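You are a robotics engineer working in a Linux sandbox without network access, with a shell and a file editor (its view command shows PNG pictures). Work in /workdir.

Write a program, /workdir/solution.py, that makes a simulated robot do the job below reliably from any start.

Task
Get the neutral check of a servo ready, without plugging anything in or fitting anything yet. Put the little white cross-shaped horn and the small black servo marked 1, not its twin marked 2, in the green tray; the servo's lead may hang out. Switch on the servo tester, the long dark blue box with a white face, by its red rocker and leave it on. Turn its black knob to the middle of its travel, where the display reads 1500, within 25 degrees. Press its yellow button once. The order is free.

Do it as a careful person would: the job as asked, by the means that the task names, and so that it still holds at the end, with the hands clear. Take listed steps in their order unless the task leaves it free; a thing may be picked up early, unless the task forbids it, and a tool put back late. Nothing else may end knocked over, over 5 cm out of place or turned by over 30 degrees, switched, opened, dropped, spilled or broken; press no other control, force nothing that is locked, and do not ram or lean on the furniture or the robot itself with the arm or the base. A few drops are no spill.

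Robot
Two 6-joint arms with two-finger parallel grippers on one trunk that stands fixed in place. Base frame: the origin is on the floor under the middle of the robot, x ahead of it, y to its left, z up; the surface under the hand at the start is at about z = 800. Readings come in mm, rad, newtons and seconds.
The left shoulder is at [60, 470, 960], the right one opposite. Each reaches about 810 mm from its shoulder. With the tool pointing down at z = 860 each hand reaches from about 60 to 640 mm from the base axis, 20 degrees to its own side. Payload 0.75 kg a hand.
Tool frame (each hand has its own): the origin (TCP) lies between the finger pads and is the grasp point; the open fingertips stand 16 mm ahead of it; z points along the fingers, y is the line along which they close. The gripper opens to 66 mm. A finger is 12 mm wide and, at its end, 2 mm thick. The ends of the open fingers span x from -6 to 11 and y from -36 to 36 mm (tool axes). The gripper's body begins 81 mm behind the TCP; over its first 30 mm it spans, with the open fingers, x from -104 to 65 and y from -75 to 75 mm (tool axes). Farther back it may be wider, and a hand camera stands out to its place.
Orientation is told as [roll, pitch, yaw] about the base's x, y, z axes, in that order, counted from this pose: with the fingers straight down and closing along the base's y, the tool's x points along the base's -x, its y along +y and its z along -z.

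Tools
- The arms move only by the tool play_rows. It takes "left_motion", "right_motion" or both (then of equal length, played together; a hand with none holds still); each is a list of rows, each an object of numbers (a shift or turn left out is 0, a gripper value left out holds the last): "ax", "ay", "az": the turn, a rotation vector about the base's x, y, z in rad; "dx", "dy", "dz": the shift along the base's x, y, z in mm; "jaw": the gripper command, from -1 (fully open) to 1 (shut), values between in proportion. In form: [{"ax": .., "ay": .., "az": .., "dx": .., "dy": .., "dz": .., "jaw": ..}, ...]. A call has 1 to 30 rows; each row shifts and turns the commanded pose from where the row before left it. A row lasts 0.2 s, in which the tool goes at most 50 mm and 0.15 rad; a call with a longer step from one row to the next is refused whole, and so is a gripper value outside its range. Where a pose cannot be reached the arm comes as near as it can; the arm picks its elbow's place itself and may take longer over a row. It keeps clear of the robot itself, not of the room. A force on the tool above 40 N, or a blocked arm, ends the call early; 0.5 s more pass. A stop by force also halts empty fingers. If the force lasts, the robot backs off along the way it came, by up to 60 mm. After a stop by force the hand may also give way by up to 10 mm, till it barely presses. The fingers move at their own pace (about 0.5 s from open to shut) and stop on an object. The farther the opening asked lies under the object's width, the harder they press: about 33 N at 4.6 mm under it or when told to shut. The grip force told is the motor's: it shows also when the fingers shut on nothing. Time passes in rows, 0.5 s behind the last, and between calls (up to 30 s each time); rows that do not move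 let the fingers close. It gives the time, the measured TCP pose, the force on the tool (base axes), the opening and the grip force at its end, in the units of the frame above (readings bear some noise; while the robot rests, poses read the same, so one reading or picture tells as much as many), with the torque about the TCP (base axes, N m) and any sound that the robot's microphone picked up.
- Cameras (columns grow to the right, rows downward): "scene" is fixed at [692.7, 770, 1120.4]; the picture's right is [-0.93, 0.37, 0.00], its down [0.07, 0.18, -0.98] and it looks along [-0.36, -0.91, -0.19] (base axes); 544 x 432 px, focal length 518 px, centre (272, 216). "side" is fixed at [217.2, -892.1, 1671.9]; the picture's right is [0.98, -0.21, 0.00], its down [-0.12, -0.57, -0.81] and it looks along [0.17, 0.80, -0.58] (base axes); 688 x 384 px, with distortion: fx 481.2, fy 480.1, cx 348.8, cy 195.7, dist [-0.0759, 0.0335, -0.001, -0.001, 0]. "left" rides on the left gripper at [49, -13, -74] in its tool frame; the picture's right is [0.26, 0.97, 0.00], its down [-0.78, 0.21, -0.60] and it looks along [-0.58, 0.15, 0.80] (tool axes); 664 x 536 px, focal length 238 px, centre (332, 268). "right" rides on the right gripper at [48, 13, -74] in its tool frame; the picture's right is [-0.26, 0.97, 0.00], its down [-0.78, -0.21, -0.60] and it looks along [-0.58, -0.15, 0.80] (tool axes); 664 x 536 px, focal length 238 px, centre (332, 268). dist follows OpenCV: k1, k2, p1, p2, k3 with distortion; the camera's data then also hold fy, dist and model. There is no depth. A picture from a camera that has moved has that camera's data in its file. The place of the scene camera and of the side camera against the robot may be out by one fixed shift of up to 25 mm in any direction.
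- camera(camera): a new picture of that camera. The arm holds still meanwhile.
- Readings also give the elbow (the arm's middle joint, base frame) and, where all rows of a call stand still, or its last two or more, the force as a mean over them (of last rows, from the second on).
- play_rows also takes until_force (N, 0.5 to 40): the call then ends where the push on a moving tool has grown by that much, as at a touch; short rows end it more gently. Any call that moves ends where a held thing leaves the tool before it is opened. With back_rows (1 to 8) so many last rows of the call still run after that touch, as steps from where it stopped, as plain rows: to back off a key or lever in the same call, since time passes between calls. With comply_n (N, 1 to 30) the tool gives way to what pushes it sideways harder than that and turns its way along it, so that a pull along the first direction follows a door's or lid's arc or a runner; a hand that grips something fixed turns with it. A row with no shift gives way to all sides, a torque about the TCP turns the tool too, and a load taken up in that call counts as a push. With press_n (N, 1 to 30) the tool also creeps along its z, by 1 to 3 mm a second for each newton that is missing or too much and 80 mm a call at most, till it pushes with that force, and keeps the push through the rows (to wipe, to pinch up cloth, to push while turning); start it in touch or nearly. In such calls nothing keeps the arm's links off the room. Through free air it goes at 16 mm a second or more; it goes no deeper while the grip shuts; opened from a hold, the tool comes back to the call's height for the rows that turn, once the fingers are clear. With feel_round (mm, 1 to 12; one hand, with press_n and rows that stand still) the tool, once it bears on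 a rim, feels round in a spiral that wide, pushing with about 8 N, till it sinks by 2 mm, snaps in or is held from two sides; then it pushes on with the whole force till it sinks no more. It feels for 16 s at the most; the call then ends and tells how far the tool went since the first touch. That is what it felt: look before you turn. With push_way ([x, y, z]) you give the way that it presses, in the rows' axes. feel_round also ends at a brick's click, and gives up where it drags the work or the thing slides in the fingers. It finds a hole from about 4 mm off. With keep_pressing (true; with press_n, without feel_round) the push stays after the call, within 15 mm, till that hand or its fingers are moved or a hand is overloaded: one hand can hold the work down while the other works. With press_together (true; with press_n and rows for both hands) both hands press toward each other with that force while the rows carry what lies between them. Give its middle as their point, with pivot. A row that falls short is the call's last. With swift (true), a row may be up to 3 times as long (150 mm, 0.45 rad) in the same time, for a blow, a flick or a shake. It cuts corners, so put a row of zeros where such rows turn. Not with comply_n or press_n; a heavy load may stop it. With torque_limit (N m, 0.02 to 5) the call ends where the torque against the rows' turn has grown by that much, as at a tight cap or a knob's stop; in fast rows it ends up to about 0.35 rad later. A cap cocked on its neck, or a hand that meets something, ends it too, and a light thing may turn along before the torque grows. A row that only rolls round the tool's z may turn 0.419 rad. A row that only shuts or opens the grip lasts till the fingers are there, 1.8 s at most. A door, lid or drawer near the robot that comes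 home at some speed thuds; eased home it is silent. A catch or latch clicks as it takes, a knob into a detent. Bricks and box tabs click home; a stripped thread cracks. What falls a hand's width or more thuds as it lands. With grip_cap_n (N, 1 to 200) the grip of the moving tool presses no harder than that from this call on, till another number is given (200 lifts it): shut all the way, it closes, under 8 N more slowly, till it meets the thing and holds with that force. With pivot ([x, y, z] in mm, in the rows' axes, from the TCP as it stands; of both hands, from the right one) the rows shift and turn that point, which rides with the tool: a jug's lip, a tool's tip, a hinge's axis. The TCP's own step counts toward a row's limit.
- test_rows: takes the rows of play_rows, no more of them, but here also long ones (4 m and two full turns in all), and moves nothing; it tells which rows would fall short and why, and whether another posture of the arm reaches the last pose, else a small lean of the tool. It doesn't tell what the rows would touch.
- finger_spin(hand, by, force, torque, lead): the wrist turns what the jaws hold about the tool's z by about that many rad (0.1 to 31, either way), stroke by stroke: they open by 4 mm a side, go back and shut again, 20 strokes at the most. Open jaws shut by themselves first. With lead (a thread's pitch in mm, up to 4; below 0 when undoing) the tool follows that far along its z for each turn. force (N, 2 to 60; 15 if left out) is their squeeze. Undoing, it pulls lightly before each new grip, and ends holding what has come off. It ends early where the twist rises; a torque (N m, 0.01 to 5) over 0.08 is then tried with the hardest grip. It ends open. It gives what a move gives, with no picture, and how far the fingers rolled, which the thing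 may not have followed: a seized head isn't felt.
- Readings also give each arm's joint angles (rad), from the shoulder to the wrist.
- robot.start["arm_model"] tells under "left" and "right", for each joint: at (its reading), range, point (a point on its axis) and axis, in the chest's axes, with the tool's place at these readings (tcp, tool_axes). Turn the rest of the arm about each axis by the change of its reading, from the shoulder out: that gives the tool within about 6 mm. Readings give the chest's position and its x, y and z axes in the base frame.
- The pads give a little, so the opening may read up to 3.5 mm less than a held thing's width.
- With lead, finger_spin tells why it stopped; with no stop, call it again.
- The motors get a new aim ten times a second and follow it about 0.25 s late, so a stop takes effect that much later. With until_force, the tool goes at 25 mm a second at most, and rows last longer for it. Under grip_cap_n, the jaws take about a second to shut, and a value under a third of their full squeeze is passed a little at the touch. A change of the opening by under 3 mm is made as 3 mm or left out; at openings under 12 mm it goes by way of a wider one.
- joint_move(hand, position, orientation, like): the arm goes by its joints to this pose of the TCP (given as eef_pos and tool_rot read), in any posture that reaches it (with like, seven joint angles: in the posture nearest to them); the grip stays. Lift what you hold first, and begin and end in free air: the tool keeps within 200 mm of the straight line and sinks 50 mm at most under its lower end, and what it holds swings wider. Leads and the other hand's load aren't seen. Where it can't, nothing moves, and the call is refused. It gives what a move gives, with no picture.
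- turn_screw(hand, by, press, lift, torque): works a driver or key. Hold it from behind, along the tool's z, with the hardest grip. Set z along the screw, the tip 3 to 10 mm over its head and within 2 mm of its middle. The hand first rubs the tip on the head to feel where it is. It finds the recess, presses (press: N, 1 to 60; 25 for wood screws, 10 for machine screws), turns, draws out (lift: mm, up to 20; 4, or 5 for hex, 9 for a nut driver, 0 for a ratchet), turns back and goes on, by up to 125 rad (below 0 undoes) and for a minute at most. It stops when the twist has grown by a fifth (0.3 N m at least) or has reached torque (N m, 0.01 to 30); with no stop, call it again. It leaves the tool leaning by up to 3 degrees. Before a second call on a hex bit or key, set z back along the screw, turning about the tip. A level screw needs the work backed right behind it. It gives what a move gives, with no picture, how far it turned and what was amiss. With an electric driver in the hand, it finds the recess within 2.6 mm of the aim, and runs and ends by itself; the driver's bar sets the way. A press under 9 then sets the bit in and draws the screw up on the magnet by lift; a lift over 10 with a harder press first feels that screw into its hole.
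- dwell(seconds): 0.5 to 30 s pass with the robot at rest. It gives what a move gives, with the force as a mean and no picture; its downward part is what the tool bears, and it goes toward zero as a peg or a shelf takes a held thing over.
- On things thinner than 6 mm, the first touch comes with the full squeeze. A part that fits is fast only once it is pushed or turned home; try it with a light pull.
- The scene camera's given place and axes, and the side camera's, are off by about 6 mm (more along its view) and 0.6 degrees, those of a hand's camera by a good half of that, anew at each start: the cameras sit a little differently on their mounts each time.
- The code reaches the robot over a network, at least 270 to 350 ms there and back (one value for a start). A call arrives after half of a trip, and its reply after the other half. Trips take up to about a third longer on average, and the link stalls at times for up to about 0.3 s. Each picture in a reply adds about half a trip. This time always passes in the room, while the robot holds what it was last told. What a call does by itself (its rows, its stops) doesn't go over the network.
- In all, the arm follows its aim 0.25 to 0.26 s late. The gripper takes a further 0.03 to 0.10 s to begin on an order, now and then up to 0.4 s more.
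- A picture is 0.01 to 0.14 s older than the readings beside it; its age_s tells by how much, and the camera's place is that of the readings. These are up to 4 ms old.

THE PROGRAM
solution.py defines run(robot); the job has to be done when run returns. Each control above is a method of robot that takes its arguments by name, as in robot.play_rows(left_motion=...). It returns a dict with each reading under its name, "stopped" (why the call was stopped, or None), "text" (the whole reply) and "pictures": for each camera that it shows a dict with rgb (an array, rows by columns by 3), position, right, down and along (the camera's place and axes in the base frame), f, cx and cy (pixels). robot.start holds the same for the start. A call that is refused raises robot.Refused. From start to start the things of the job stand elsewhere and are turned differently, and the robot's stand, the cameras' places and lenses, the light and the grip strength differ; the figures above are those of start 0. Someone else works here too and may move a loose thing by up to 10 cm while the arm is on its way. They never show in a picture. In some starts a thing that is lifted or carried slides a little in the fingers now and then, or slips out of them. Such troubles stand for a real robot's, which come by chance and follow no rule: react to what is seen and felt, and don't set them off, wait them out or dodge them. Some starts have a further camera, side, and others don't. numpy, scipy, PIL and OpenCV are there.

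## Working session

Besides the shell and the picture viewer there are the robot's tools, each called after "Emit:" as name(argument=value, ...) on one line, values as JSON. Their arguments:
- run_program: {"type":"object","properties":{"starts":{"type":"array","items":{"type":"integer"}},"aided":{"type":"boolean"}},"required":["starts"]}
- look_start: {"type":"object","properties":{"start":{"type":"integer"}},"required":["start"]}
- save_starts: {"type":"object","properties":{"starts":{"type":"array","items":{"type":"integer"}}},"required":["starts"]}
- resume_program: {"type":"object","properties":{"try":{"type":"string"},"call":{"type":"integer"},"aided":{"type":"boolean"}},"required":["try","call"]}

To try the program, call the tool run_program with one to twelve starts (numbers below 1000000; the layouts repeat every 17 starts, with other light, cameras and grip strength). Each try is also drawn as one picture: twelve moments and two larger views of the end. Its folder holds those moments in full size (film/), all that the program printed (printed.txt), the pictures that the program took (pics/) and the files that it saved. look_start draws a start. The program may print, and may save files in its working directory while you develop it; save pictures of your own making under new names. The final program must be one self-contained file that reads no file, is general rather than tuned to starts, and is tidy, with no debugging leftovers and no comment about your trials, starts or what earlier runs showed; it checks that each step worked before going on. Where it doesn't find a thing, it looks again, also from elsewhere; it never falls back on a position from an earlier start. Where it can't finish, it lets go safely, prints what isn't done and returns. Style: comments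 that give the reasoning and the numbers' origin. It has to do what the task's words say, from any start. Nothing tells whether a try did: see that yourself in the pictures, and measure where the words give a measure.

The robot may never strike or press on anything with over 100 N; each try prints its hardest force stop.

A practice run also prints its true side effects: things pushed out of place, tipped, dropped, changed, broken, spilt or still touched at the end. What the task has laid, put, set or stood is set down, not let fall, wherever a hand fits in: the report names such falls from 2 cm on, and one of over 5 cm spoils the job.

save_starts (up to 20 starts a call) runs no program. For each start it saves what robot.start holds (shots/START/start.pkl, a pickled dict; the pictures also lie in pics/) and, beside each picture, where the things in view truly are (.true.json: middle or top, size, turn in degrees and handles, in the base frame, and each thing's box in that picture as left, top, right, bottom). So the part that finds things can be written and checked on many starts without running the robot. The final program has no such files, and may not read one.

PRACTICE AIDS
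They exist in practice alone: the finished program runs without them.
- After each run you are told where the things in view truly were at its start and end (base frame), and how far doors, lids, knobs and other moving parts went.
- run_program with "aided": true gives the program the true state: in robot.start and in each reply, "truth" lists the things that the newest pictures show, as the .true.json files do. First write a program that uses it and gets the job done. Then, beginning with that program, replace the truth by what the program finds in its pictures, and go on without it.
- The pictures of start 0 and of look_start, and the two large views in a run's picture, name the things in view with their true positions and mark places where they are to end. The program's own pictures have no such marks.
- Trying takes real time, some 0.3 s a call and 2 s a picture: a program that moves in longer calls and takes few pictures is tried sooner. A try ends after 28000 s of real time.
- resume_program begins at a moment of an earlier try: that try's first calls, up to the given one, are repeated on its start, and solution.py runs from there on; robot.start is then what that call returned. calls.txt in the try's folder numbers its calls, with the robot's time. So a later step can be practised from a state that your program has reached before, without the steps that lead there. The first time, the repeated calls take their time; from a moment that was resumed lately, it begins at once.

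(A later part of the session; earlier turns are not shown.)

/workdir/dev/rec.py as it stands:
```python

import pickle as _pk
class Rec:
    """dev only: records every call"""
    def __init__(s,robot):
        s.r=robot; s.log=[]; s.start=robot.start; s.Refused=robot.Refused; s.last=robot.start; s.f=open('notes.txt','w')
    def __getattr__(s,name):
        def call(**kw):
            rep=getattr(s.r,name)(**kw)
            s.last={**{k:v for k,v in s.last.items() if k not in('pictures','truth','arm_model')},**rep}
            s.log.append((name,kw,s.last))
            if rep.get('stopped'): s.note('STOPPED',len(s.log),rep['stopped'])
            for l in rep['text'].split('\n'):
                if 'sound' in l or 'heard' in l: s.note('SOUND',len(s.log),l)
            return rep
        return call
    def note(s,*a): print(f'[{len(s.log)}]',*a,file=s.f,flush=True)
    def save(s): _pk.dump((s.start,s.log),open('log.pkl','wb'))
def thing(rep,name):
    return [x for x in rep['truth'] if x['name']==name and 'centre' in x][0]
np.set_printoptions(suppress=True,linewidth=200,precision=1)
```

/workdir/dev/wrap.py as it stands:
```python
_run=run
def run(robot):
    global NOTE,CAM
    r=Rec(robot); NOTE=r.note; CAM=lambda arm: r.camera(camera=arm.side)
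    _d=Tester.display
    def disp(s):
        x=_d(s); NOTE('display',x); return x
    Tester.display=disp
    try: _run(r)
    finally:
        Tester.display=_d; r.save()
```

```bash
cd /workdir && ls && cat build.sh && wc -l src/*.py && cat src/a_core.py src/b_arm.py
```

```text
build.sh
dev
old
pics
runs
shots
solution.py
src
start0
cd /workdir; cat src/[a-x]_*.py dev/rec.py dev/wrap.py > solution.py; python3 -c "import solution"
  230 src/a_core.py
  349 src/b_arm.py
  300 src/c_see.py
  171 src/d_tester.py
  334 src/e_fetch.py
 1384 total
from contextlib import suppress
from itertools import chain

import cv2
import numpy as np
from scipy.optimize import minimize
from scipy.spatial.transform import Rotation

BENCH = 800.0                               # height of the bench top, as told
UP = np.array([0.0, 0.0, 1.0])
FINGERS_DOWN = np.diag([-1.0, 1.0, -1.0])   # tool axes at roll = pitch = yaw = 0


class Failed(Exception):
    """A step could not be done; the text says why."""


# --------------------------------------------------------------------------- geometry

def turn(vector):
    return Rotation.from_rotvec(vector).as_matrix()


def turn_between(start, end):
    """Rotation vector, in base axes, that takes one orientation to the other."""
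    return Rotation.from_matrix(end @ start.T).as_rotvec()


def about_z(degrees):
    return turn(UP * np.radians(degrees))


def azimuth(vector):
    return float(np.degrees(np.arctan2(vector[1], vector[0])))


def wrap(degrees, period=360.0):
    return (degrees + period / 2) % period - period / 2


def unit(vectors):
    vectors = np.asarray(vectors, float)
    return vectors / np.maximum(np.linalg.norm(vectors, axis=-1, keepdims=True), 1e-9)


def attitude(heading, lean, roll=0.0):
    """Tool axes with the fingers leaning from straight down toward a heading, then rolled."""
    return about_z(heading) @ turn([0, -np.radians(lean), 0]) @ FINGERS_DOWN @ about_z(roll)


class Pose:
    """A rigid frame: its origin p and its axes, the columns of R."""

    def __init__(self, p, R=np.eye(3)):
        self.p, self.R = np.array(p, float), np.array(R, float)

    def __call__(self, points):
        return np.asarray(points, float) @ self.R.T + self.p

    def __matmul__(self, other):
        return Pose(self(other.p), self.R @ other.R)

    def inverse(self):
        return Pose(-self.p @ self.R, self.R.T)

    def shifted(self, shift):
        return Pose(self.p + shift, self.R)

    def levelled(self, z):
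        return Pose([self.p[0], self.p[1], z], about_z(self.yaw))

    @property
    def yaw(self):
        return azimuth(self.R[:, 0])


# --------------------------------------------------------------------------- pictures

class View:
    """A hand camera's picture with the poses of the camera and of the tool that carries it."""

    def __init__(self, picture, tool, mount, gap):
        self.rgb = np.asarray(picture["rgb"], np.float32)
        self.f, self.centre = picture["f"], np.array([picture["cx"], picture["cy"]]) - 0.5
        self.tool, self.mount, self.gap = tool, mount, gap
        self.free = np.ones(self.rgb.shape[:2], np.float32)

    @property
    def camera(self):
        return self.tool @ self.mount

    def project(self, points):
        local = self.camera.inverse()(points)
        depth = np.maximum(local[..., 2:], 1e-3)     # what lies behind lands far outside
        return np.clip(local[..., :2] / depth * self.f + self.centre, -1e4, 1e4)

    def on_plane(self, pixels, z):
        flat = (np.asarray(pixels, float) - self.centre) / self.f
        rays = np.concatenate([flat, np.ones_like(flat[..., :1])], -1) @ self.camera.R.T
        return self.camera.p + rays * (z - self.camera.p[2]) / np.minimum(rays[..., 2:], -1e-3)

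    def sample(self, image, pixels):
        pixels = pixels.astype(np.float32)
        return cv2.remap(image, pixels[..., 0], pixels[..., 1], cv2.INTER_LINEAR)

    def sees(self, points):
        return self.sample(self.free, self.project(np.reshape(points, (1, -1, 3))))[0] > 0.99

    def plan(self, frame, half_x, half_y, step, image=None):
        """The frame's xy plane seen from above (columns: x, rows: y), and where it is in view."""
        x, y = np.meshgrid(grid(half_x, step), grid(half_y, step))
        pixels = self.project(frame(np.dstack([x, y, 0 * x])))
        image = self.rgb if image is None else image
        return self.sample(image, pixels), self.sample(self.free, pixels) > 0.99


def grid(half, step):
    count = int(round(half / step))
    return np.arange(-count, count + 1) * step


def blur(image, sigma):
    return cv2.GaussianBlur(image, (0, 0), sigma)


def line(a, b, bright, spacing=4.0, span=(0.05, 0.95)):
    """Points on a straight edge; each row holds place, direction and the way to the bright side."""
    a, b = np.array(a, float), np.array(b, float)
    count = max(2, int(np.linalg.norm(b - a) * (span[1] - span[0]) / spacing) + 1)
    return np.array([[a + (b - a) * s, unit(b - a), bright] for s in np.linspace(*span, count)])


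def rectangle(x0, x1, y0, y1, z, outward, spacing=4.0):
    """Edge points of a level rectangle, bright outside (outward = 1) or inside (-1)."""
    return np.concatenate([line((x0, y0, z), (x0, y1, z), (-outward, 0, 0), spacing),
                           line((x1, y0, z), (x1, y1, z), (outward, 0, 0), spacing),
                           line((x0, y0, z), (x1, y0, z), (0, -outward, 0), spacing),
                           line((x0, y1, z), (x1, y1, z), (0, outward, 0), spacing)])


def fit_edges(view, image, edges, guess, slack, reaches, masked=True):
    """Refine a model's pose until its edges lie on the picture's dark-to-bright steps.

    slack: how far the guess may be out (three shifts in mm, three turns in degrees, base axes).
    reaches: how many pixels to search to each side, round by round.
    Returns the pose, and for each edge point whether it is in view and whether it fits.
    """
    pose, moved = guess, np.zeros(6)
    prior = 1 / np.r_[slack[:3], np.radians(slack[3:])] ** 2
    for reach in reaches:
        points = pose(edges[:, 0])
        pixels = view.project(points)
        along = unit(view.project(points + 0.1 * edges[:, 1] @ pose.R.T) - pixels)
        normal = along[:, ::-1] * [1, -1]
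        bright = view.project(points + 0.1 * edges[:, 2] @ pose.R.T) - pixels
        normal *= np.sign((normal * bright).sum(1))[:, None]
        offsets = grid(reach + 1, 0.25)
        track = pixels[:, None] + normal[:, None] * offsets[:, None]
        profile = view.sample(image, track)
        seen = view.sample(view.free, track).min(1) > 0.99 if masked else np.ones(len(edges), bool)
        # A step counts by its size against the local brightness, and more the nearer it lies.
        steps = (profile[:, 8:] - profile[:, :-8]) / (profile.mean(1, keepdims=True) + 20)
        offsets = offsets[4:-4]
        best = (steps * np.exp(-0.25 * (offsets / reach) ** 2)).argmax(1)
        found = seen & (steps[np.arange(len(best)), best] > 0.06)
        target = pixels + normal * offsets[best, None]
        for _ in range(4):
            points = pose(edges[:, 0])
            pixels = view.project(points)
            miss = ((target - pixels) * normal).sum(1)
            slope = np.stack([((view.project(points + 0.01 * axis) - pixels) * normal).sum(1) * 100
                              for axis in np.eye(3)], 1)
            jacobian = np.c_[slope, np.cross(points - pose.p, slope)]
            # Cauchy weights; neighbouring points share their errors, hence a whole pixel of noise.
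            weight = found / (1 + (miss / max(0.5, reach / 4)) ** 2) / max(1.0, reach / 4) ** 2
            change = np.linalg.solve(jacobian.T * weight @ jacobian + np.diag(prior),
                                     jacobian.T @ (weight * miss) - prior * moved)
            pose = Pose(pose.p + change[:3], turn(change[3:]) @ pose.R)
            moved += change
    return pose, seen, found & (np.abs(miss) < 1.0)


# --------------------------------------------------------------------------- the fingers

# Middle of the fingertips' ends in the tool frame, from their outline in the hand cameras.
TIP = np.array([4.0, 0.0, 16.5])


def finger_edges(gap):
    """The outline of both fingertips (tool frame): back edge, end, and front edge."""
    edges = []
    for side in (-1, 1):
        def at(x, out, z):
            return x, side * (gap / 2 + out), z
        edges += [line(at(19.0, 9.8, -20), at(9.0, 2.1, 16.6), (1, 0, 0), 2, (0.2, 0.95)),
                  line(at(9.0, 0, 16.6), at(-0.7, 0, 16.6), (0, 0, 1), 0.7, (0.15, 0.85)),
                  line(at(-0.7, 0, 16.6), at(-11.7, 2.6, -20), (-1, 0, 0), 2.5, (0.05, 1.3))]
    return np.concatenate(edges)


def hide_gripper(view):
    """Mark what the fingers and the gripper's body cover, with a margin of 3 pixels."""
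    hidden = np.zeros(view.free.shape, np.uint8)
    tip = [(9, 0, 16.6), (9, 2.1, 16.6), (-0.7, 0, 16.6), (-16, 3.6, -34), (19, 9.8, -20),
           (19, 2.6, -20)]
    root = [(19, 2, -20), (19, 10, -20), (25, 3, -28), (25, 16, -29), (27, 3, -38), (27, 20, -40),
            (20, 30, -60), (20, 2, -60), (-16, 3.6, -34), (-16, 4, -60)]
    for side in (-1, 1):
        for part in (tip, root):
            corners = [(x, side * (view.gap / 2 + out), z) for x, out, z in part]
            pixels = view.project(view.tool(corners)).astype(np.int32)
            cv2.fillConvexPoly(hidden, cv2.convexHull(pixels), 1)
    hidden[int(0.87 * len(hidden)):] = 1
    view.free = 1 - cv2.dilate(hidden, np.ones((7, 7), np.uint8)).astype(np.float32)


def fit_mount(view):
    """Where the camera truly sits against its own open fingers, and the share of outline that fits.

    The mount is out by some millimetres (most along the view) and by about half a degree.
    """
    image = blur(view.rgb.mean(2), 0.7)
    pose, _, fits = fit_edges(view, image, finger_edges(view.gap), view.tool,
                              [6, 6, 8, 0.4, 0.4, 0.4], [28, 20, 12, 6, 3, 2, 2], masked=False)
    return pose.inverse() @ view.camera, fits.mean()


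def camera_pose(picture):
    axes = np.c_[picture["right"], picture["down"], picture["along"]]
    return Pose(picture["position"], Rotation.from_matrix(axes).as_matrix())


# --------------------------------------------------------------------------- the arms

# Measured on the arm, joint by joint from the waist to the wrist's roll. The shoulder's figures
# grow with the weight that it bears, that is, with the wrist's distance from it.
STIFFNESS = np.array([43.0, 265.0, 227.0, 78.0, 37.0, 10.4])              # N m per rad
DEAD_BAND = np.array([2.3, 7.0, 6.0, 1.8, 4.5, 2.5]) / 1000               # rad of lead till it moves
SAG = np.array([0.0, 0.0, -6.0, 0.0, -2.0, 0.0]) / 1000                   # rad of lead for weight
SHOULDER_BAND, SHOULDER_SAG = 0.026e-3, -0.053e-3                         # rad per mm of distance
FULL_GAP = 66.0
CLEAR = BENCH + 90                      # fingertips this high pass over the tallest thing, a battery


class Arm:
    """One arm with its camera.

    The joints are soft and stick, so each move is planned in joint angles, given the lead that
    friction and weight ask for, and only then turned into rows. Poses passed in and out are true
    ones: the motors' reading plus the error (twist, offset) last measured in a picture.
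    """

    def __init__(self, robot, side):
        self.robot, self.side = robot, side
        self.reading = robot.start
        model = robot.start["arm_model"][side]
        points = np.array(model["point"]) + robot.start["chest position"]
        self.shoulder, elbow, wrist = points[1], points[3], points[5]
        self.upper = np.linalg.norm(elbow - self.shoulder)
        self.fore = np.linalg.norm(wrist - elbow)
        self.hand = np.linalg.norm(np.array(model["tcp"]) - model["point"][5])
        self.crook = np.arccos((elbow - self.shoulder)[2] / self.upper) - model["at"][1]
        self.mirror = np.array([-1, 1, 1, -1, 1, -1]) if side == "left" else np.ones(6)
        self.command = self.joints                # joint angles that the rows so far have led to
        self.trim = np.zeros(6)                   # lead that the joints ask for beyond the figures
        self.twist, self.offset = np.eye(3), np.zeros(3)
        self.jaw, self.clicked = -1.0, False
        self.told_mount = self.read_pose.inverse() @ camera_pose(robot.start["pictures"][side])
        self.mount, self.mount_fit = self.told_mount, 0.0
        self.sync()

    # ---- readings

    @property
    def joints(self):
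        return np.delete(self.reading[self.side + "_joint angles"], 2) * self.mirror

    @property
    def read_pose(self):
        rotation = Rotation.from_euler("xyz", self.reading[self.side + "_tool_rot"]).as_matrix()
        return Pose(self.reading[self.side + "_eef_pos"], rotation @ FINGERS_DOWN)

    @property
    def pose(self):
        return self.corrected(self.read_pose)

    @property
    def tip(self):
        return self.pose(TIP)

    @property
    def gap(self):
        return self.reading[self.side + "_finger_gap"]

    def corrected(self, read):
        return Pose(read.p + self.offset, self.twist @ read.R)

    def heading(self, point):
        return azimuth(np.asarray(point) - self.shoulder)

    # ---- kinematics

    def chain(self, q):
        """The tool's pose at these joint angles, with each joint's place and axis."""
        waist = turn(UP * q[0])
        fore = waist @ turn([0, q[1] + q[2], 0])
        rolled = fore @ turn(UP * q[3])
        tool = rolled @ turn([0, q[4], 0]) @ turn(UP * q[5])
        elbow = self.shoulder + self.upper * (waist @ turn([0, q[1] + self.crook, 0]))[:, 2]
        wrist = elbow + self.fore * fore[:, 2]
        places = np.array([self.shoulder, self.shoulder, elbow, wrist, wrist, wrist])
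        axes = np.array([UP, waist[:, 1], waist[:, 1], fore[:, 2], rolled[:, 1], tool[:, 2]])
        return Pose(wrist + self.hand * tool[:, 2], tool), places, axes

    def solve(self, pose, spare=6.0):
        """Joint angles for a true pose (elbow up), or None if it is out of comfortable reach.

        spare: mm kept from the stretched arm, where friction would read as a great force.
        """
        tool = self.twist.T @ pose.R
        reach = pose.p - self.offset - self.hand * tool[:, 2] - self.shoulder
        length = np.linalg.norm(reach)
        if not 170 < length < self.upper + self.fore - spare:
            return None
        rise = np.arccos((self.upper ** 2 + length ** 2 - self.fore ** 2) / (2 * self.upper * length))
        fall = np.arccos((self.fore ** 2 + length ** 2 - self.upper ** 2) / (2 * self.fore * length))
        waist, slope = np.arctan2(reach[1], reach[0]), np.arccos(reach[2] / length)
        shoulder = slope - rise - self.crook
        wrist = (turn(UP * waist) @ turn([0, slope + fall, 0])).T @ tool
        q = np.array([waist, shoulder, slope + fall - shoulder, np.arctan2(wrist[1, 2], wrist[0, 2]),
                      np.arccos(wrist[2, 2]), np.arctan2(wrist[2, 1], -wrist[2, 0])])
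        # The joints' ranges less a margin, and a wrist that is neither straight nor flipped.
        fine = shoulder < 1.18 and abs(q[3]) < 1.7 and 0.15 < q[4] < 2.1 and abs(q[5]) < 2.98
        return q if fine else None

    def play_of_joints(self, q):
        """Each joint's dead band and sag in this posture."""
        distance = np.hypot(*(self.chain(q)[1][3] - self.shoulder)[:2]) * np.eye(6)[1]
        return DEAD_BAND + SHOULDER_BAND * distance, SAG + SHOULDER_SAG * distance

    # ---- motion

    def sync(self):
        """Rows only shift the commanded pose, so set it outright, to what holds the hand where it is."""
        self.command = self.joints + self.play_of_joints(self.joints)[1] + self.trim
        pose = self.chain(self.command)[0]
        angles = Rotation.from_matrix(pose.R @ FINGERS_DOWN.T).as_euler("xyz")
        try:
            self.reading = self.robot.joint_move(hand=self.side, position=pose.p.tolist(),
                                                 orientation=angles.tolist(),
                                                 like=self.reading[self.side + "_joint angles"])
        except self.robot.Refused:
            self.command = self.joints            # where a stop leaves the command
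        if self.reading.get("stopped"):
            self.command = self.joints

    def slack(self, q):
        """How many mm the arm is short of being stretched."""
        return self.upper + self.fore - np.linalg.norm(self.chain(q)[1][3] - self.shoulder)

    def rows_to(self, goal, pace):
        """Steps (shift, turn) that lead the command to these joint angles, at most pace mm each.

        Near full stretch the joints' friction reads as up to 38 N, and any haste takes that over the
        40 N stop. So shoulder and elbow go slowly there, and every move starts gently.
        """
        fine = np.linspace(self.command, goal, 21)
        swing = np.abs(fine[1] - fine[0])
        shifts = np.linalg.norm(np.diff([self.chain(q)[0].p for q in fine], axis=0), axis=1)
        speeds = np.interp([self.slack(q) for q in fine[1:]], [20, 45, 110], [0.012, 0.03, 0.1])
        # A row may turn the tool by 0.15 rad, and the joints' turns may add up.
        rows = np.r_[0, np.cumsum(np.maximum(np.maximum(shifts / pace, swing[1:3].max() / speeds),
                                             max(swing.sum() / 0.145, 1e-6)))]
        count = int(rows[-1]) + 1
        marks = np.r_[0, 0.35, np.arange(1, count + 1)] * rows[-1] / count
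        path = [self.chain(self.command + share * (goal - self.command))[0]
                for share in np.interp(marks, rows, np.linspace(0, 1, 21))]
        return [np.r_[b.p - a.p, turn_between(a.R, b.R)] for a, b in zip(path, path[1:])]

    def play(self, steps, **options):
        """Play steps with the present opening; False if the call was stopped."""
        rows = [dict(zip(("dx", "dy", "dz", "ax", "ay", "az"), map(float, step)), jaw=self.jaw) for step in steps]
        for first in range(0, len(rows), 30):
            try:
                self.reading = self.robot.play_rows(**{self.side + "_motion": rows[first:first + 30]}, **options)
            except self.robot.Refused as refusal:
                self.sync()
                raise Failed(f"a move was refused: {refusal}")
            self.clicked |= "click" in self.reading["text"]
            if self.reading["stopped"]:
                self.sync()
                return False
        return True

    def lead(self, goal, pace):
        """Bring the command to these joint angles, and give the arm a row's time to follow."""
        steps, self.command = self.rows_to(goal, pace), goal
        return self.play(steps + [np.zeros(6)])

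    def aim(self, pose):
        """The command that brings the joints from where they are to a true pose."""
        goal = self.solve(pose, 3)
        if goal is None:
            raise Failed(f"the {self.side} hand cannot reach {pose.p.round()}")
        band, sag = self.play_of_joints(goal)
        # A joint within a count of its encoder (1.5 mrad) is left alone, inside its dead band.
        way = np.clip((goal - self.joints) / 0.002, -1, 1)
        return goal + sag + self.trim + way * band

    def push(self, pose, pace=10.0):
        """A move that may meet something; False if it was stopped."""
        return self.lead(self.aim(pose), pace)

    def move(self, pose, pace=40.0):
        """A move through free air, which also shows what lead the joints ask for."""
        for slower in (1, 2, 4):
            before, gap = self.joints, self.gap
            if self.push(pose, pace / slower):
                break
            # Only near full stretch can friction be taken for a collision; there, try again.
            if slower == 4 or self.slack(self.joints) > 55 or (self.jaw == 1 and self.gap < gap - 8):
                raise Failed(f"the {self.side} hand was stopped on its way")
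        # A joint that has moved trails by its dead band; one that stuck lies within it.
        band, sag = self.play_of_joints(self.joints)
        extra, moved = self.command - self.joints - sag, self.joints - before
        shown = np.where(np.abs(moved) > 0.004, extra - np.sign(moved) * band,
                         np.clip(self.trim, extra - band, extra + band))
        self.trim += 0.5 * (np.clip(shown, -0.03, 0.03) - self.trim)

    def settle(self, pose, within=1.5):
        """Move, and correct until the fingertips are that near, five times at the most."""
        for _ in range(5):
            self.move(pose, 20)
            if np.linalg.norm(self.tip - pose(TIP)) < within:
                break

    def glide(self, pose, pace=40.0):
        """Move with the fingertips on a straight line, in stages that bow by 5 mm at the most."""
        start, tip = self.pose, self.tip
        swing = turn_between(start.R, pose.R)
        count = int(max(np.linalg.norm(pose(TIP) - tip) / 110, np.linalg.norm(swing) / 0.7)) + 1
        for share in np.linspace(0, 1, count + 1)[1:]:
            stage = tips_at(tip + share * (pose(TIP) - tip), turn(share * swing) @ start.R)
            if share == 1 or self.solve(stage) is not None:
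                self.move(stage, pace)

    def lifted(self, pose, z):
        """The pose with the fingertips at least this high, drawn in as far as the reach asks for."""
        angles = self.solve(pose, 0)
        spare = 12 if angles is None else np.clip(self.slack(angles) - 3, 10, 35)
        pose = pose.shifted(UP * max(z - pose(TIP)[2], 0))
        inward = unit((self.shoulder - pose.p) * [1, 1, 0])
        for drawn in range(0, 150, 3):
            if self.solve(pose.shifted(inward * drawn), spare) is not None:
                return pose.shifted(inward * drawn)
        return pose

    def rise(self, z, pace=30.0):
        if self.tip[2] < z - 8:
            self.glide(self.lifted(self.pose, z), pace)

    def travel(self, pose):
        """Go up clear of all that stands on the bench, across, and down to the pose."""
        if np.linalg.norm((pose(TIP) - self.tip)[:2]) > 50:
            self.rise(CLEAR)
            self.glide(self.lifted(pose, CLEAR))
            if pose(TIP)[2] >= CLEAR:
                return
        self.glide(pose)

    def lower_onto(self, pose):
        """Go down, 2 mm at a time, till the hand or its load rests; returns how far above the pose."""
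        for depth in range(-3, 12, 2):
            height = self.tip[2]
            lagging = height - pose(TIP)[2] + depth
            if not self.push(pose.shifted(-UP * depth)) or (lagging > 3 and height - self.tip[2] < 0.6):
                break
        above = self.tip[2] - pose(TIP)[2]
        self.push(self.pose)                      # take the lead off, so that it rests without leaning
        return above

    def lead_for(self, point, force):
        """The extra lead that makes the soft joints push with this force at a point of the tool."""
        tool, places, axes = self.chain(self.joints)
        return np.cross(axes, tool(point) - places) @ force / 1000 / STIFFNESS

    def grip(self, gap, force=200):
        """Set the opening; with a force, shut on a thing no harder than that."""
        self.jaw = float(1 - 2 * gap / FULL_GAP)
        for _ in range(2):                        # a stop by force halts the fingers too
            if self.play(np.zeros((4, 6)), grip_cap_n=force):
                break

    # ---- camera

    def look(self, picture=None):
        picture = picture or self.robot.camera(camera=self.side)["pictures"][self.side]
        read = camera_pose(picture) @ self.told_mount.inverse()
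        view = View(picture, self.corrected(read), self.mount, self.gap)
        if self.mount_fit < 0.9 and self.gap > FULL_GAP - 2:
            mount, fit = fit_mount(view)
            if fit > max(self.mount_fit, 0.6):
                view.mount, self.mount, self.mount_fit = mount, mount, fit
        hide_gripper(view)
        return view

    def learn(self, view, seen, true):
        """Update the reading's error from a thing that the view put at one pose and is at another."""
        tool = true @ seen.inverse() @ view.tool
        self.twist = tool.R @ view.tool.R.T @ self.twist
        self.offset = self.offset + tool.p - view.tool.p
        view.tool = tool

    def level(self, view, seen, height):
        """Update it from a thing that is known to be level and this high; returns the thing's pose."""
        upright = Pose(view.tool.p, turn(np.cross(seen.R[:, 2], UP))) @ Pose(-view.tool.p)
        true = (upright @ seen).levelled(height)
        self.learn(view, seen, true)
        return true

    def overlook(self, point, height, aside=0.0):
        """A pose with the camera this high above a point, which shows in the picture's free half."""
        for lean in range(15, 60, 5):
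            rotation = attitude(self.heading(point) + aside, lean)
            sight = rotation @ [-0.2, 0, 1]       # the fingers leave free 12 degrees back to 24 ahead
            pose = Pose(point + sight * height / sight[2] - rotation @ self.mount.p, rotation)
            if self.solve(pose, 40 if lean < 45 else 20) is not None:
                return pose
        return None


class Tracker:
    """Follows one thing of known height over an arm's pictures.

    The hand is tilted by some degrees from its reading, so a thing seems to drift as the hand comes
    nearer. The tilt and the height error that make it stand still are solved for and given to the arm.
    """

    def __init__(self, arm, height):
        self.arm, self.height, self.sightings = arm, height, []
        self.twist, self.rise = arm.twist, arm.offset[2]

    def add(self, view, seen):
        """Take in where a view shows the thing; returns its pose as now known."""
        arm = self.arm
        read = Pose(view.tool.p - arm.offset, arm.twist.T @ view.tool.R)
        self.sightings.append((read, view.tool.inverse()(seen.p)))
        change, misfit = self.solve()
        if misfit > 25:                           # far beyond the noise: the thing has been moved
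            self.sightings = self.sightings[-1:]
            self.twist, self.rise = arm.twist, arm.offset[2]
            change, _ = self.solve()
        arm.twist, arm.offset[2] = turn(change[:3]) @ self.twist, self.rise + change[3]
        pixel, local = view.project(seen.p), view.tool.inverse() @ seen
        view.tool = arm.corrected(read)
        return Pose(view.on_plane(pixel, self.height), about_z((view.tool @ local).yaw))

    def solve(self):
        """Least squares for turn (3), rise and the thing's x and y; also the squared misfit."""
        rows = [np.diag([20, 20, 20, 0.25, 0, 0.0])]        # priors of 3 degrees and 4 mm
        sides = [np.zeros(6)]
        for read, local in self.sightings:
            lever = self.twist @ read.R @ local
            ray = self.twist @ read.R @ (local - self.arm.mount.p)
            distance, along = np.linalg.norm(ray), np.outer(unit(ray), unit(ray))
            # The error itself changes with the posture, by about a degree for each radian.
            apart = np.linalg.norm(turn_between(read.R, self.sightings[-1][0].R))
            weight = (np.eye(3) - along) / (0.5 + distance * (0.004 + 0.02 * apart)) + along / (0.025 * distance)
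            rows.append(weight @ np.c_[np.cross(np.eye(3), lever).T, UP, -np.eye(3)[:, :2]])
            place = read.p + [*self.arm.offset[:2], self.rise] + lever
            sides.append(weight @ (UP * self.height - place))
        matrix, side = np.vstack(rows), np.concatenate(sides)
        change = np.linalg.lstsq(matrix, side, rcond=None)[0]
        return change, ((matrix @ change - side) ** 2).sum()


def tips_at(point, rotation, part=TIP):
    """The tool pose that has the fingertips' middle, or another part, at this point."""
    return Pose(np.asarray(point) - rotation @ part, rotation)
```

```bash
cd /workdir && cat src/c_see.py
```

```text
# --------------------------------------------------------------------------- flat patterns

# Middle lines of the bold sans digits on the display and the labels, in hundredths of the type
# size; a digit's cell is 56 wide, its body 69 high and its strokes 12 thick.
STROKES = {
    0: [[28, 64, 16, 59, 11, 44, 11, 24, 16, 9, 28, 5, 40, 9, 45, 24, 45, 44, 40, 59, 28, 64]],
    1: [[12, 53, 29, 64, 30, 5], [12, 5, 47, 5]],
    2: [[11, 51, 15, 60, 28, 64, 40, 60, 44, 49, 39, 38, 22, 24, 10, 6, 46, 6]],
    3: [[11, 53, 16, 61, 28, 64, 39, 61, 43, 51, 37, 40, 25, 35, 39, 31, 45, 20, 40, 8, 28, 5,
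         15, 8, 10, 17]],
    4: [[39, 5, 39, 64, 36, 64, 7, 19, 50, 19]],
    5: [[44, 63, 15, 63, 13, 35, 30, 40, 42, 34, 45, 22, 40, 9, 28, 5, 15, 8, 10, 16]],
    6: [[43, 56, 38, 62, 29, 64, 16, 57, 11, 35, 15, 12, 28, 5, 41, 10, 45, 22, 41, 34, 30, 39,
         13, 31]],
    7: [[9, 63, 46, 63, 32, 40, 24, 20, 22, 5]],
    8: [[28, 36, 16, 41, 12, 51, 17, 61, 28, 64, 39, 61, 44, 51, 40, 41, 28, 36, 15, 31, 10, 20,
         15, 8, 28, 4, 41, 8, 46, 20, 41, 31, 28, 36]],
    9: [[12, 13, 17, 7, 27, 5, 39, 12, 45, 35, 41, 57, 27, 64, 15, 59, 11, 46, 15, 34, 26, 29,
         43, 38]],
}


def glyph(digit, x, y):
    """Whether the digit's ink covers these points, in hundredths of the type size from its middle."""
    points = np.dstack([x + 28, y + 34.5])
    distance = np.full(x.shape, np.inf)
    for stroke in STROKES[digit]:
        corners = np.reshape(stroke, (-1, 2))
        for a, b in zip(corners, corners[1:]):
            share = np.clip((points - a) @ (b - a) / ((b - a) @ (b - a)), 0, 1)
            distance = np.minimum(distance, np.linalg.norm(points - a - share[..., None] * (b - a), axis=2))
    return distance < 6.3


def digit_scores(plan, step, size, digits):
    """How well each digit, in type of this size (mm), matches the bright ink near the plan's middle."""
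    x, y = np.meshgrid(grid(0.28 * size, step), grid(0.42 * size, step))
    scores = []
    for digit in digits:
        ink = blur(glyph(digit, x * 100 / size, y * 100 / size).astype(np.float32), 0.04 * size / step)
        scores.append(cv2.matchTemplate(plan, ink, cv2.TM_CCOEFF_NORMED).max())
    return np.array(scores)


class Pattern:
    """How a flat thing looks from above within a disc. It is matched by normalised correlation,
    which takes no notice of a camera's brightness and little of its colour cast.

    paint(x, y): its colours in its own axes; channels: what is compared, as rows of weights on
    red, green and blue; step: mm a pixel for the search; symmetry: degrees till it looks the same.
    """

    def __init__(self, paint, channels, radius, height, step, symmetry=360):
        self.channels = np.array(channels, np.float32).T
        self.radius, self.height, self.step = radius, height, step
        self.yaws = np.arange(0, symmetry, 10.0)
        x, y = np.meshgrid(grid(radius, step / 4), grid(radius, step / 4))
        sharp = paint(x, y).astype(np.float32) @ self.channels
        self.fine = np.atleast_3d(blur(sharp, 1.6))[::2, ::2]
        self.fine_disc = (np.hypot(x, y) <= radius)[::2, ::2]
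        self.disc = (np.hypot(x, y) <= radius)[::4, ::4].astype(np.float32)
        self.turned = []
        for yaw in self.yaws:
            spin = cv2.getRotationMatrix2D((len(x) // 2, len(x) // 2), -yaw, 1)
            template = np.atleast_3d(cv2.warpAffine(blur(sharp, 3), spin, x.shape))[::4, ::4]
            template = (template - template[self.disc > 0].mean(0)) * self.disc[..., None]
            self.turned.append(template / np.linalg.norm(template))

    def search(self, view, centre, radius, count=3):
        """The best matches within a radius of a place, as (score, pose), the best first."""
        image = view.rgb @ self.channels
        half = radius + self.radius
        plan, seen = view.plan(Pose([*centre[:2], self.height]), half, half, self.step, image)
        if not seen.any():
            return []
        plan = np.atleast_3d(plan)
        plan = (plan - plan[seen].mean(0)) * seen[..., None]

        def over_disc(values):
            return cv2.matchTemplate(values.astype(np.float32), self.disc, cv2.TM_CCORR)

        area = self.disc.sum()
        spread = over_disc((plan ** 2).sum(2)) - sum(over_disc(c) ** 2 for c in plan.transpose(2, 0, 1)) / area
        scores = np.array([cv2.matchTemplate(plan, template, cv2.TM_CCORR) for template in self.turned])
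        # A floor of 8 grey levels under the spread keeps faint wood grain from scoring.
        best = scores.max(0) / np.sqrt(spread + 64 * area) * (over_disc(seen) > 0.6 * area)
        found = []
        for _ in range(count):
            row, column = np.unravel_index(best.argmax(), best.shape)
            if best[row, column] < 0.35:
                break
            x, y = (np.array([column, row]) - len(best) // 2) * self.step + centre[:2]
            yaw = self.yaws[scores[:, row, column].argmax()]
            found.append(self.refine(view, image, Pose([x, y, self.height], about_z(yaw))))
            cv2.circle(best, (int(column), int(row)), int(self.radius / self.step), 0, -1)
        return sorted(found, key=lambda match: -match[0])

    def refine(self, view, image, guess):
        """Tune place, turn and distance; the distance shows in the size, good to some 2 per cent."""
        ray = guess.p - view.camera.p

        def placed(change):
            shift = [change[0] * self.step, change[1] * self.step, 0] + ray * change[3] * 0.03
            return Pose(guess.p + shift, about_z(3 * change[2]) @ guess.R)

        def mismatch(change):
            plan, seen = view.plan(placed(change), self.radius, self.radius, self.step / 2, image)
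            seen &= self.fine_disc
            if seen.sum() < 0.5 * self.fine_disc.sum():
                return 0.0
            a, b = (values - values.mean(0) for values in (np.atleast_3d(plan)[seen], self.fine[seen]))
            return -(a * b).sum() / np.sqrt(((a ** 2).sum() + 16 * len(a)) * (b ** 2).sum()) + 0.001 * change[3] ** 2

        result = minimize(mismatch, np.zeros(4), method="Nelder-Mead", options=dict(
            initial_simplex=np.vstack([np.zeros(4), np.eye(4)]), xatol=0.05, fatol=1e-4))
        return -result.fun, placed(result.x)


def painted(x, ground, *patches):
    """A picture of one ground colour with (mask, colour) patches laid over it."""
    colours = np.tile(np.array(ground, float), x.shape + (1,))
    for mask, colour in patches:
        colours[mask] = colour
    return colours


def box(x, y, x0, x1, y0, y1):
    return (x > x0) & (x < x1) & (y > y0) & (y < y1)


# All measures of the things below are in mm, taken from close pictures; x and y are their own.
WOOD, WHITE, BLACK = (140, 122, 98), (200, 200, 200), (35, 35, 35)


def paint_horn(x, y):
    """A cross of 32 by 17 whose arms taper from 6 to 4 wide; x runs along the long arms."""
    def arm(along, across, length):
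        width = 3.1 - 1.1 * np.minimum(np.abs(along) / (length - 2), 1)
        return np.hypot(np.maximum(np.abs(along) - length + 2, 0), across) < width
    return painted(x, WOOD, (arm(x, y, 16) | arm(y, x, 8.6), WHITE), (np.hypot(x, y) < 0.9, WOOD))


def paint_label(x, y):
    """A servo's side: a label with the number on white beside a teal field; y points to the shaft."""
    number = (glyph(1, (x - NUMBER_X) * 100 / NUMBER_SIZE, y * 100 / NUMBER_SIZE)
              | glyph(2, (x - NUMBER_X) * 100 / NUMBER_SIZE, y * 100 / NUMBER_SIZE))
    return painted(x, BLACK, (box(x, y, -10.6, 10.6, -4.9, 4.9), (50, 135, 128)),
                   (box(x, y, -10.6, -2.6, -4.9, 4.9), WHITE), (number, (120, 120, 120)))


def paint_face(x, y):
    """The tester's face: white, with a blue socket strip, the display and the red rocker."""
    return painted(x, (90, 80, 70), (box(x, y, *FACE), WHITE), (box(x, y, *STRIP), (50, 75, 95)),
                   (box(x, y, *DISPLAY), BLACK), (box(x, y, *ROCKER), (140, 40, 40)))


NUMBER_X, NUMBER_SIZE = -6.6, 10.8
FACE, STRIP = (-48.4, 48.4, -98.5, 98.5), (-45.2, -19.1, -95.6, 95.4)
DISPLAY, ROCKER = (9.6, 35.5, -7.6, 66.8), (1.6, 27.4, 75.7, 92.7)
HORN = Pattern(paint_horn, [(-0.4, 0, 1.4)], 20, BENCH + 4, 1.0, symmetry=180)
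LABEL = Pattern(paint_label, [(0.33, 0.33, 0.33), (-1.2, 0.6, 0.6)], 12, BENCH + 12, 0.8)
TESTER = Pattern(paint_face, [(0, 0.5, 0.5), (-0.7, 0, 0.7)], 112, BENCH + 26.3, 4.0)


def label_number(view, label):
    """1 or 2, or None where the picture does not tell them apart."""
    plan, seen = view.plan(label @ Pose([NUMBER_X, 0, 0]), 3.8, 5.2, 0.2)
    one, two = digit_scores(-plan.mean(2), 0.2, NUMBER_SIZE, (1, 2))
    if seen.all() and max(one, two) > 0.6 and abs(one - two) > 0.12:
        return 1 if one > two else 2
    return None


# --------------------------------------------------------------------------- the tester's face

FACE_EDGES = np.concatenate([rectangle(*FACE, 0, -1), rectangle(*STRIP, 0, 1),
                             rectangle(*DISPLAY, 0, 1, 2.5), rectangle(*ROCKER, 0.7, 1, 2.5)])
# The display's middle, turned so that its text runs along x.
SCREEN = Pose([22.5, 29.6, 0], about_z(-90))
DARK, CENTRED = "dark", "centred"


def fit_face(view, guess, wide):
    """The face's pose, or None if it does not fit; wide: the guess may be a centimetre or two out."""
    image = blur(view.rgb.min(2), 0.6)
    if wide:
        pose, seen, fits = max((fit_edges(view, image, FACE_EDGES, guess.shifted([dx, dy, 0]),
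                                          [20, 20, 12, 5, 5, 5], [12, 8, 5, 3, 2, 2])
                                for dx in (-10, 0, 10) for dy in (-10, 0, 10)),
                               key=lambda result: result[2].sum())
    else:
        pose, seen, fits = fit_edges(view, image, FACE_EDGES, guess, [4, 4, 3, 1.5, 1.5, 1.5], [8, 5, 3, 2, 2])
    return pose if fits.sum() > max(80, 0.7 * seen.sum()) else None


def read_display(view, tester):
    """DARK, the pulse width that it shows, CENTRED for the small line of the centre mode, or None."""
    step = 0.2
    plan, seen = view.plan(tester @ SCREEN, 32, 9, step)
    if not seen.all():
        return None
    # The lit text is white in a green glow. An unlit glass is black, or grey where it mirrors a lamp.
    if np.percentile(plan[..., 1] - plan[..., ::2].max(2), 75) < 10:
        return DARK
    grey = blur(plan.mean(2), 1)
    ink = grey > np.percentile(grey, [20, 97]).mean()
    rows, columns = np.flatnonzero(ink.mean(1) > 0.04), np.flatnonzero(ink.mean(0) > 0.04)
    if len(rows) < 10 or len(columns) < 100:
        return None
    width, height = np.ptp(columns), np.ptp(rows)
    if width > 7 * height:
        return CENTRED
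    # The digits are followed by "us", 1.08 type sizes wide less the line's side bearings.
    readings = []
    for count in (3, 4):
        size = width / (0.556 * count + 1.08)
        value, scores = 0, []
        for place in range(count):
            middle = columns[0] + (0.556 * place + 0.23) * size, (rows[0] + rows[-1]) / 2
            cell = cv2.getRectSubPix(grey, (int(0.7 * size), int(size)), tuple(map(float, middle)))
            fits = digit_scores(cell, step, size * step, range(10))
            value, scores = 10 * value + int(fits.argmax()), scores + [fits.max()]
        readings.append((min(scores), value))
    score, value = max(readings)
    return value if score > 0.7 and 500 <= value <= 2500 and value % 10 == 0 else None


# --------------------------------------------------------------------------- the tray

TRAY_HALF, TRAY_WALL, TRAY_RIM, TRAY_FLOOR = np.array([75.0, 50.0]), 5.0, 22.0, 3.0


def greenness(rgb):
    """About 0.3 on the tray, lit or shaded, and under 0.1 on wood, white and teal."""
    return (rgb[..., 1] - rgb[..., ::2].max(-1)) / (rgb[..., 1] + 20)


def tray_edges(eye):
    """The tray's outline from an eye in its own axes: the foot of near walls, the rim of the others."""
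    edges = []
    for outward in ([1, 0], [-1, 0], [0, 1], [0, -1]):
        middle, along = TRAY_HALF * outward, (TRAY_HALF - 8) * outward[::-1]
        z = 3 if (eye[:2] - middle) @ outward > 0 else TRAY_RIM - 1      # both are rounded off
        edges.append(line([*(middle - along), z], [*(middle + along), z], [-outward[0], -outward[1], 0], 2.5))
    return np.concatenate(edges)


def fit_tray(view, guess, tilt):
    """The tray's pose near a guess, and which points of its outline are in view and which fit."""
    image = blur(view.rgb[..., 1] - view.rgb[..., 0] + 60, 0.6)
    pose = guess
    for slack, reaches in (([20, 20, 2 * tilt, tilt, tilt, 8], [20, 12, 6]),
                           ([8, 8, 2 * tilt, tilt, tilt, 4], [6, 3, 2, 2])):
        pose, seen, fits = fit_edges(view, image, tray_edges(pose.inverse()(view.camera.p)), pose, slack, reaches)
    return pose, seen, fits


def find_tray(view):
    """The tray's pose and the share of its outline that fits, or (None, 0)."""
    mask = ((blur(greenness(view.rgb), 0.8) > 0.14) & (view.free > 0)).astype(np.uint8)
    best = None, 0.0
    for contour in cv2.findContours(mask, cv2.RETR_EXTERNAL, cv2.CHAIN_APPROX_SIMPLE)[0]:
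        outline = view.on_plane(cv2.convexHull(contour)[:, 0], BENCH + 15)[:, :2].astype(np.float32)
        centre, sides, angle = cv2.minAreaRect(outline)
        # Nothing else that is green is a quarter of the tray's size; far blobs smear out in plan.
        if cv2.contourArea(contour) < 600 or min(sides) < 50 or not 75 < max(sides) < 230:
            continue
        for yaw in (angle, angle + 90):
            pose, _, fits = fit_tray(view, Pose([*centre, BENCH], about_z(yaw)), 3)
            if fits.mean() > best[1]:
                best = pose, fits.mean()
    return best


def tray_floor(view, tray):
    """Points a millimetre apart over the tray's floor, in its axes, and which of them are covered."""
    half = TRAY_HALF - TRAY_WALL
    plan, seen = view.plan(tray @ Pose(UP * 9), *half, 1.0)
    plan = blur(plan, 1)
    # The servo's dark case lets some green through, but far less than a shadow does.
    bare = (greenness(plan) > 0.14) & (plan[..., 1] > 0.4 * np.percentile(plan[..., 1], 75))
    x, y = np.meshgrid(grid(half[0], 1.0), grid(half[1], 1.0))
    return np.dstack([x, y, 0 * x + TRAY_FLOOR]), (seen & ~bare).astype(np.uint8)


def free_spot(view, tray, room, shoulder, best):
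    """Of the places on the floor with this much room, the one whose distance from a shoulder is best."""
    places, covered = tray_floor(view, tray)
    # Along the edge, the near wall and its white label are seen instead of the floor.
    covered &= np.pad(np.ones(np.array(covered.shape) - 20, np.uint8), 10)
    clear = cv2.distanceTransform(np.pad(1 - covered, 1), cv2.DIST_L2, 5)[1:-1, 1:-1]
    distance = np.linalg.norm((tray(places) - shoulder)[..., :2], axis=2)
    worth = np.minimum(clear, room) - 0.15 * np.abs(distance - best)
    return places.reshape(-1, 3)[worth.argmax()]


def inside(tray, point, margin):
    return bool((np.abs(tray.inverse()(point)[:2]) < TRAY_HALF - TRAY_WALL - margin).all())
```

```bash
cd /workdir && cat src/d_tester.py
```

```text
# --------------------------------------------------------------------------- looking round

def scan(arm, height):
    """Views of the bench within an arm's reach, ring by ring, each with the point looked at."""
    inward = -np.sign(arm.shoulder[1])
    for distance, heading in ((500, 35), (640, 30), (640, 55), (500, 65), (360, 45), (360, 10),
                              (500, 5), (640, 10)):
        point = Pose([*arm.shoulder[:2], BENCH], about_z(inward * heading))([distance, 0, 0])
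        pose = arm.overlook(point, height)
        if pose is not None:
            arm.travel(pose)
            yield arm.look(), point


def views_of(arm, point, height):
    """Views of a point from several sides, since a lamp's glare washes things out from one."""
    for aside, higher in ((0, 0), (25, 25), (-25, 10)):
        pose = arm.overlook(point, height + higher, aside)
        if pose is not None:
            arm.travel(pose)
            yield arm.look()


def least_lean(arm, point, headings, part, leans):
    """The least lean at which the arm brings a part of the tool to a point, and 30 mm above it.

    Leaning gives the arm slack, but makes views and grips poorer, so a steep lean settles for less.
    """
    for lean in leans:
        spare = np.interp(lean, [30, 58], [42, 12])
        if all(arm.solve(tips_at(point + UP * lift, attitude(heading, lean), part), spare) is not None
               for heading in headings for lift in (0, 30)):
            return lean
    return None


# --------------------------------------------------------------------------- working the tester

ROCKER_ON = np.array([20.5, 84.0, 8.3])     # top of the rocker's "I" half while it is off
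BUTTON = np.array([-3.7, 50.0, 6.0])        # top of the yellow button
KNOB = np.array([17.3, -60.0, 10.5])        # on the knob's axis, two thirds up
CORNER = np.array([9.0, 0.0, 16.6])         # lowest edge of the shut fingers when they lean outward
PAD = np.array([4.0, 0.0, 12.0])            # where the pads take the knob
NEUTRAL = 1500
DEGREES_PER_US = 270 / 2000                 # the scale runs clockwise from 500 to 2500 over 270 degrees


class Tester:
    """The tester's three steps. It is screwed down, so its face serves to correct the arm's reading."""

    def __init__(self, arm):
        self.arm, self.pose = arm, None

    def find(self, first_views):
        arm = self.arm
        for view, point in chain(((view, view.camera.p) for view in first_views), scan(arm, 260)):
            for score, guess in TESTER.search(view, point, 500):
                if score < 0.68:                  # the face scores about 0.8, other boxes 0.6
                    break
                for close in views_of(arm, guess.p, 210):
                    for score, rough in TESTER.search(close, guess.p, 90, 1):
                        seen = fit_face(close, rough, wide=True) if score > 0.6 else None
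                        if seen is not None:
                            self.pose = arm.level(close, seen, TESTER.height)
                            return
        raise Failed("the tester was not found")

    def sight(self, view, wide=False):
        """Correct the arm's reading by the face in this view; False if the face does not fit."""
        seen = fit_face(view, self.pose, wide) or fit_face(view, self.pose, True)
        if seen is not None:
            self.arm.learn(view, seen, self.pose)
        return seen is not None

    def display(self):
        self.arm.jaw = -1.0
        for view in views_of(self.arm, (self.pose @ SCREEN).p, 125):
            shown = read_display(view, self.pose) if self.sight(view) else None
            if shown is not None:
                return shown
        raise Failed("the tester's display could not be read")

    def approach(self, pose, heights):
        """Come down over a pose in stages, each corrected by a look at the face."""
        arm = self.arm
        arm.travel(pose.shifted(UP * heights[0]))
        sighted = self.sight(arm.look())
        for height in heights[1:]:
            arm.settle(pose.shifted(UP * height))
            sighted |= self.sight(arm.look())
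        if not sighted:
            raise Failed("the tester's face was lost from sight")

    def press(self, control, firm):
        """One press with the shut fingers, ever harder until it clicks, and with at least firm N."""
        arm, point = self.arm, self.pose(control)
        heading = arm.heading(point)
        lean = least_lean(arm, point, [heading], CORNER, range(20, 58, 2))
        if lean is None:
            raise Failed("the tester is out of reach")
        pose = tips_at(point, attitude(heading, lean), CORNER)
        arm.grip(0)
        arm.clicked = False
        self.approach(pose, (40, 15, 6))
        arm.settle(pose.shifted(UP * 4), 1.2)
        if not arm.clicked and arm.push(pose):
            touch, lead = arm.command, arm.lead_for(CORNER, -UP)
            for force in (2, 4, 7, 10, 14, 19, 25, 32):
                last = arm.clicked and force > firm       # one step past the click takes it fully home
                # Well past the travel of 3 mm, the fingers would have slid off the control.
                if not arm.lead(touch + lead * force, 10) or last or arm.pose(CORNER)[2] < point[2] - 5.5:
                    break
        arm.rise(point[2] + 45)

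    def switch_on(self):
        for attempt in range(4):
            if self.display() != DARK:
                return
            if attempt < 3:
                self.press(ROCKER_ON, 8 * attempt)
        raise Failed("the display stays dark")

    def stroke(self, degrees):
        """Turn the knob clockwise by this much, or by as much of it as one stroke reaches.

        The knob is too far out for an upright hand, so the leaning hand swings round its axis.
        """
        arm, point = self.arm, self.pose(KNOB)
        heading = arm.heading(point)
        for most, steepest in ((36, 53), (24, 56), (18, 60)):
            sweep = np.clip(degrees, -most, most)
            headings = heading + np.linspace(sweep / 2, -sweep / 2, 2 + int(abs(sweep) / 9))
            lean = least_lean(arm, point, headings, PAD, range(20, steepest + 1))
            if lean is not None:
                break
        else:
            raise Failed("the knob is out of reach")
        poses = [tips_at(point, attitude(heading, lean), PAD) for heading in headings]
        arm.grip(38)                              # the knob is 21 across, its neighbour 28 from its axis
        self.approach(poses[0], (50, 22))
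        arm.settle(poses[0])
        arm.grip(0, 15)
        if 17 < arm.gap < 25:
            for pose in poses[1:]:
                if not arm.push(pose, 20):
                    break
        arm.grip(38)
        arm.rise(point[2] + 40)

    def centre_knob(self):
        for strokes in range(13):
            shown = self.display()
            if shown in (DARK, CENTRED):
                raise Failed("the display shows no pulse width")
            missing = (NEUTRAL - shown) * DEGREES_PER_US
            if abs(missing) <= (6 if strokes < 8 else 20):        # the task allows 25 degrees
                return
            if strokes < 12:
                self.stroke(missing)
        raise Failed(f"the display still reads {shown}")

    def press_button(self):
        """It may be pressed only once, so it is tried again only if the display shows no change."""
        for attempt in range(4):
            if self.display() == CENTRED:
                return
            if attempt < 3:
                self.press(BUTTON, 8 * attempt)
        raise Failed("the display did not change to its centre mode")
```

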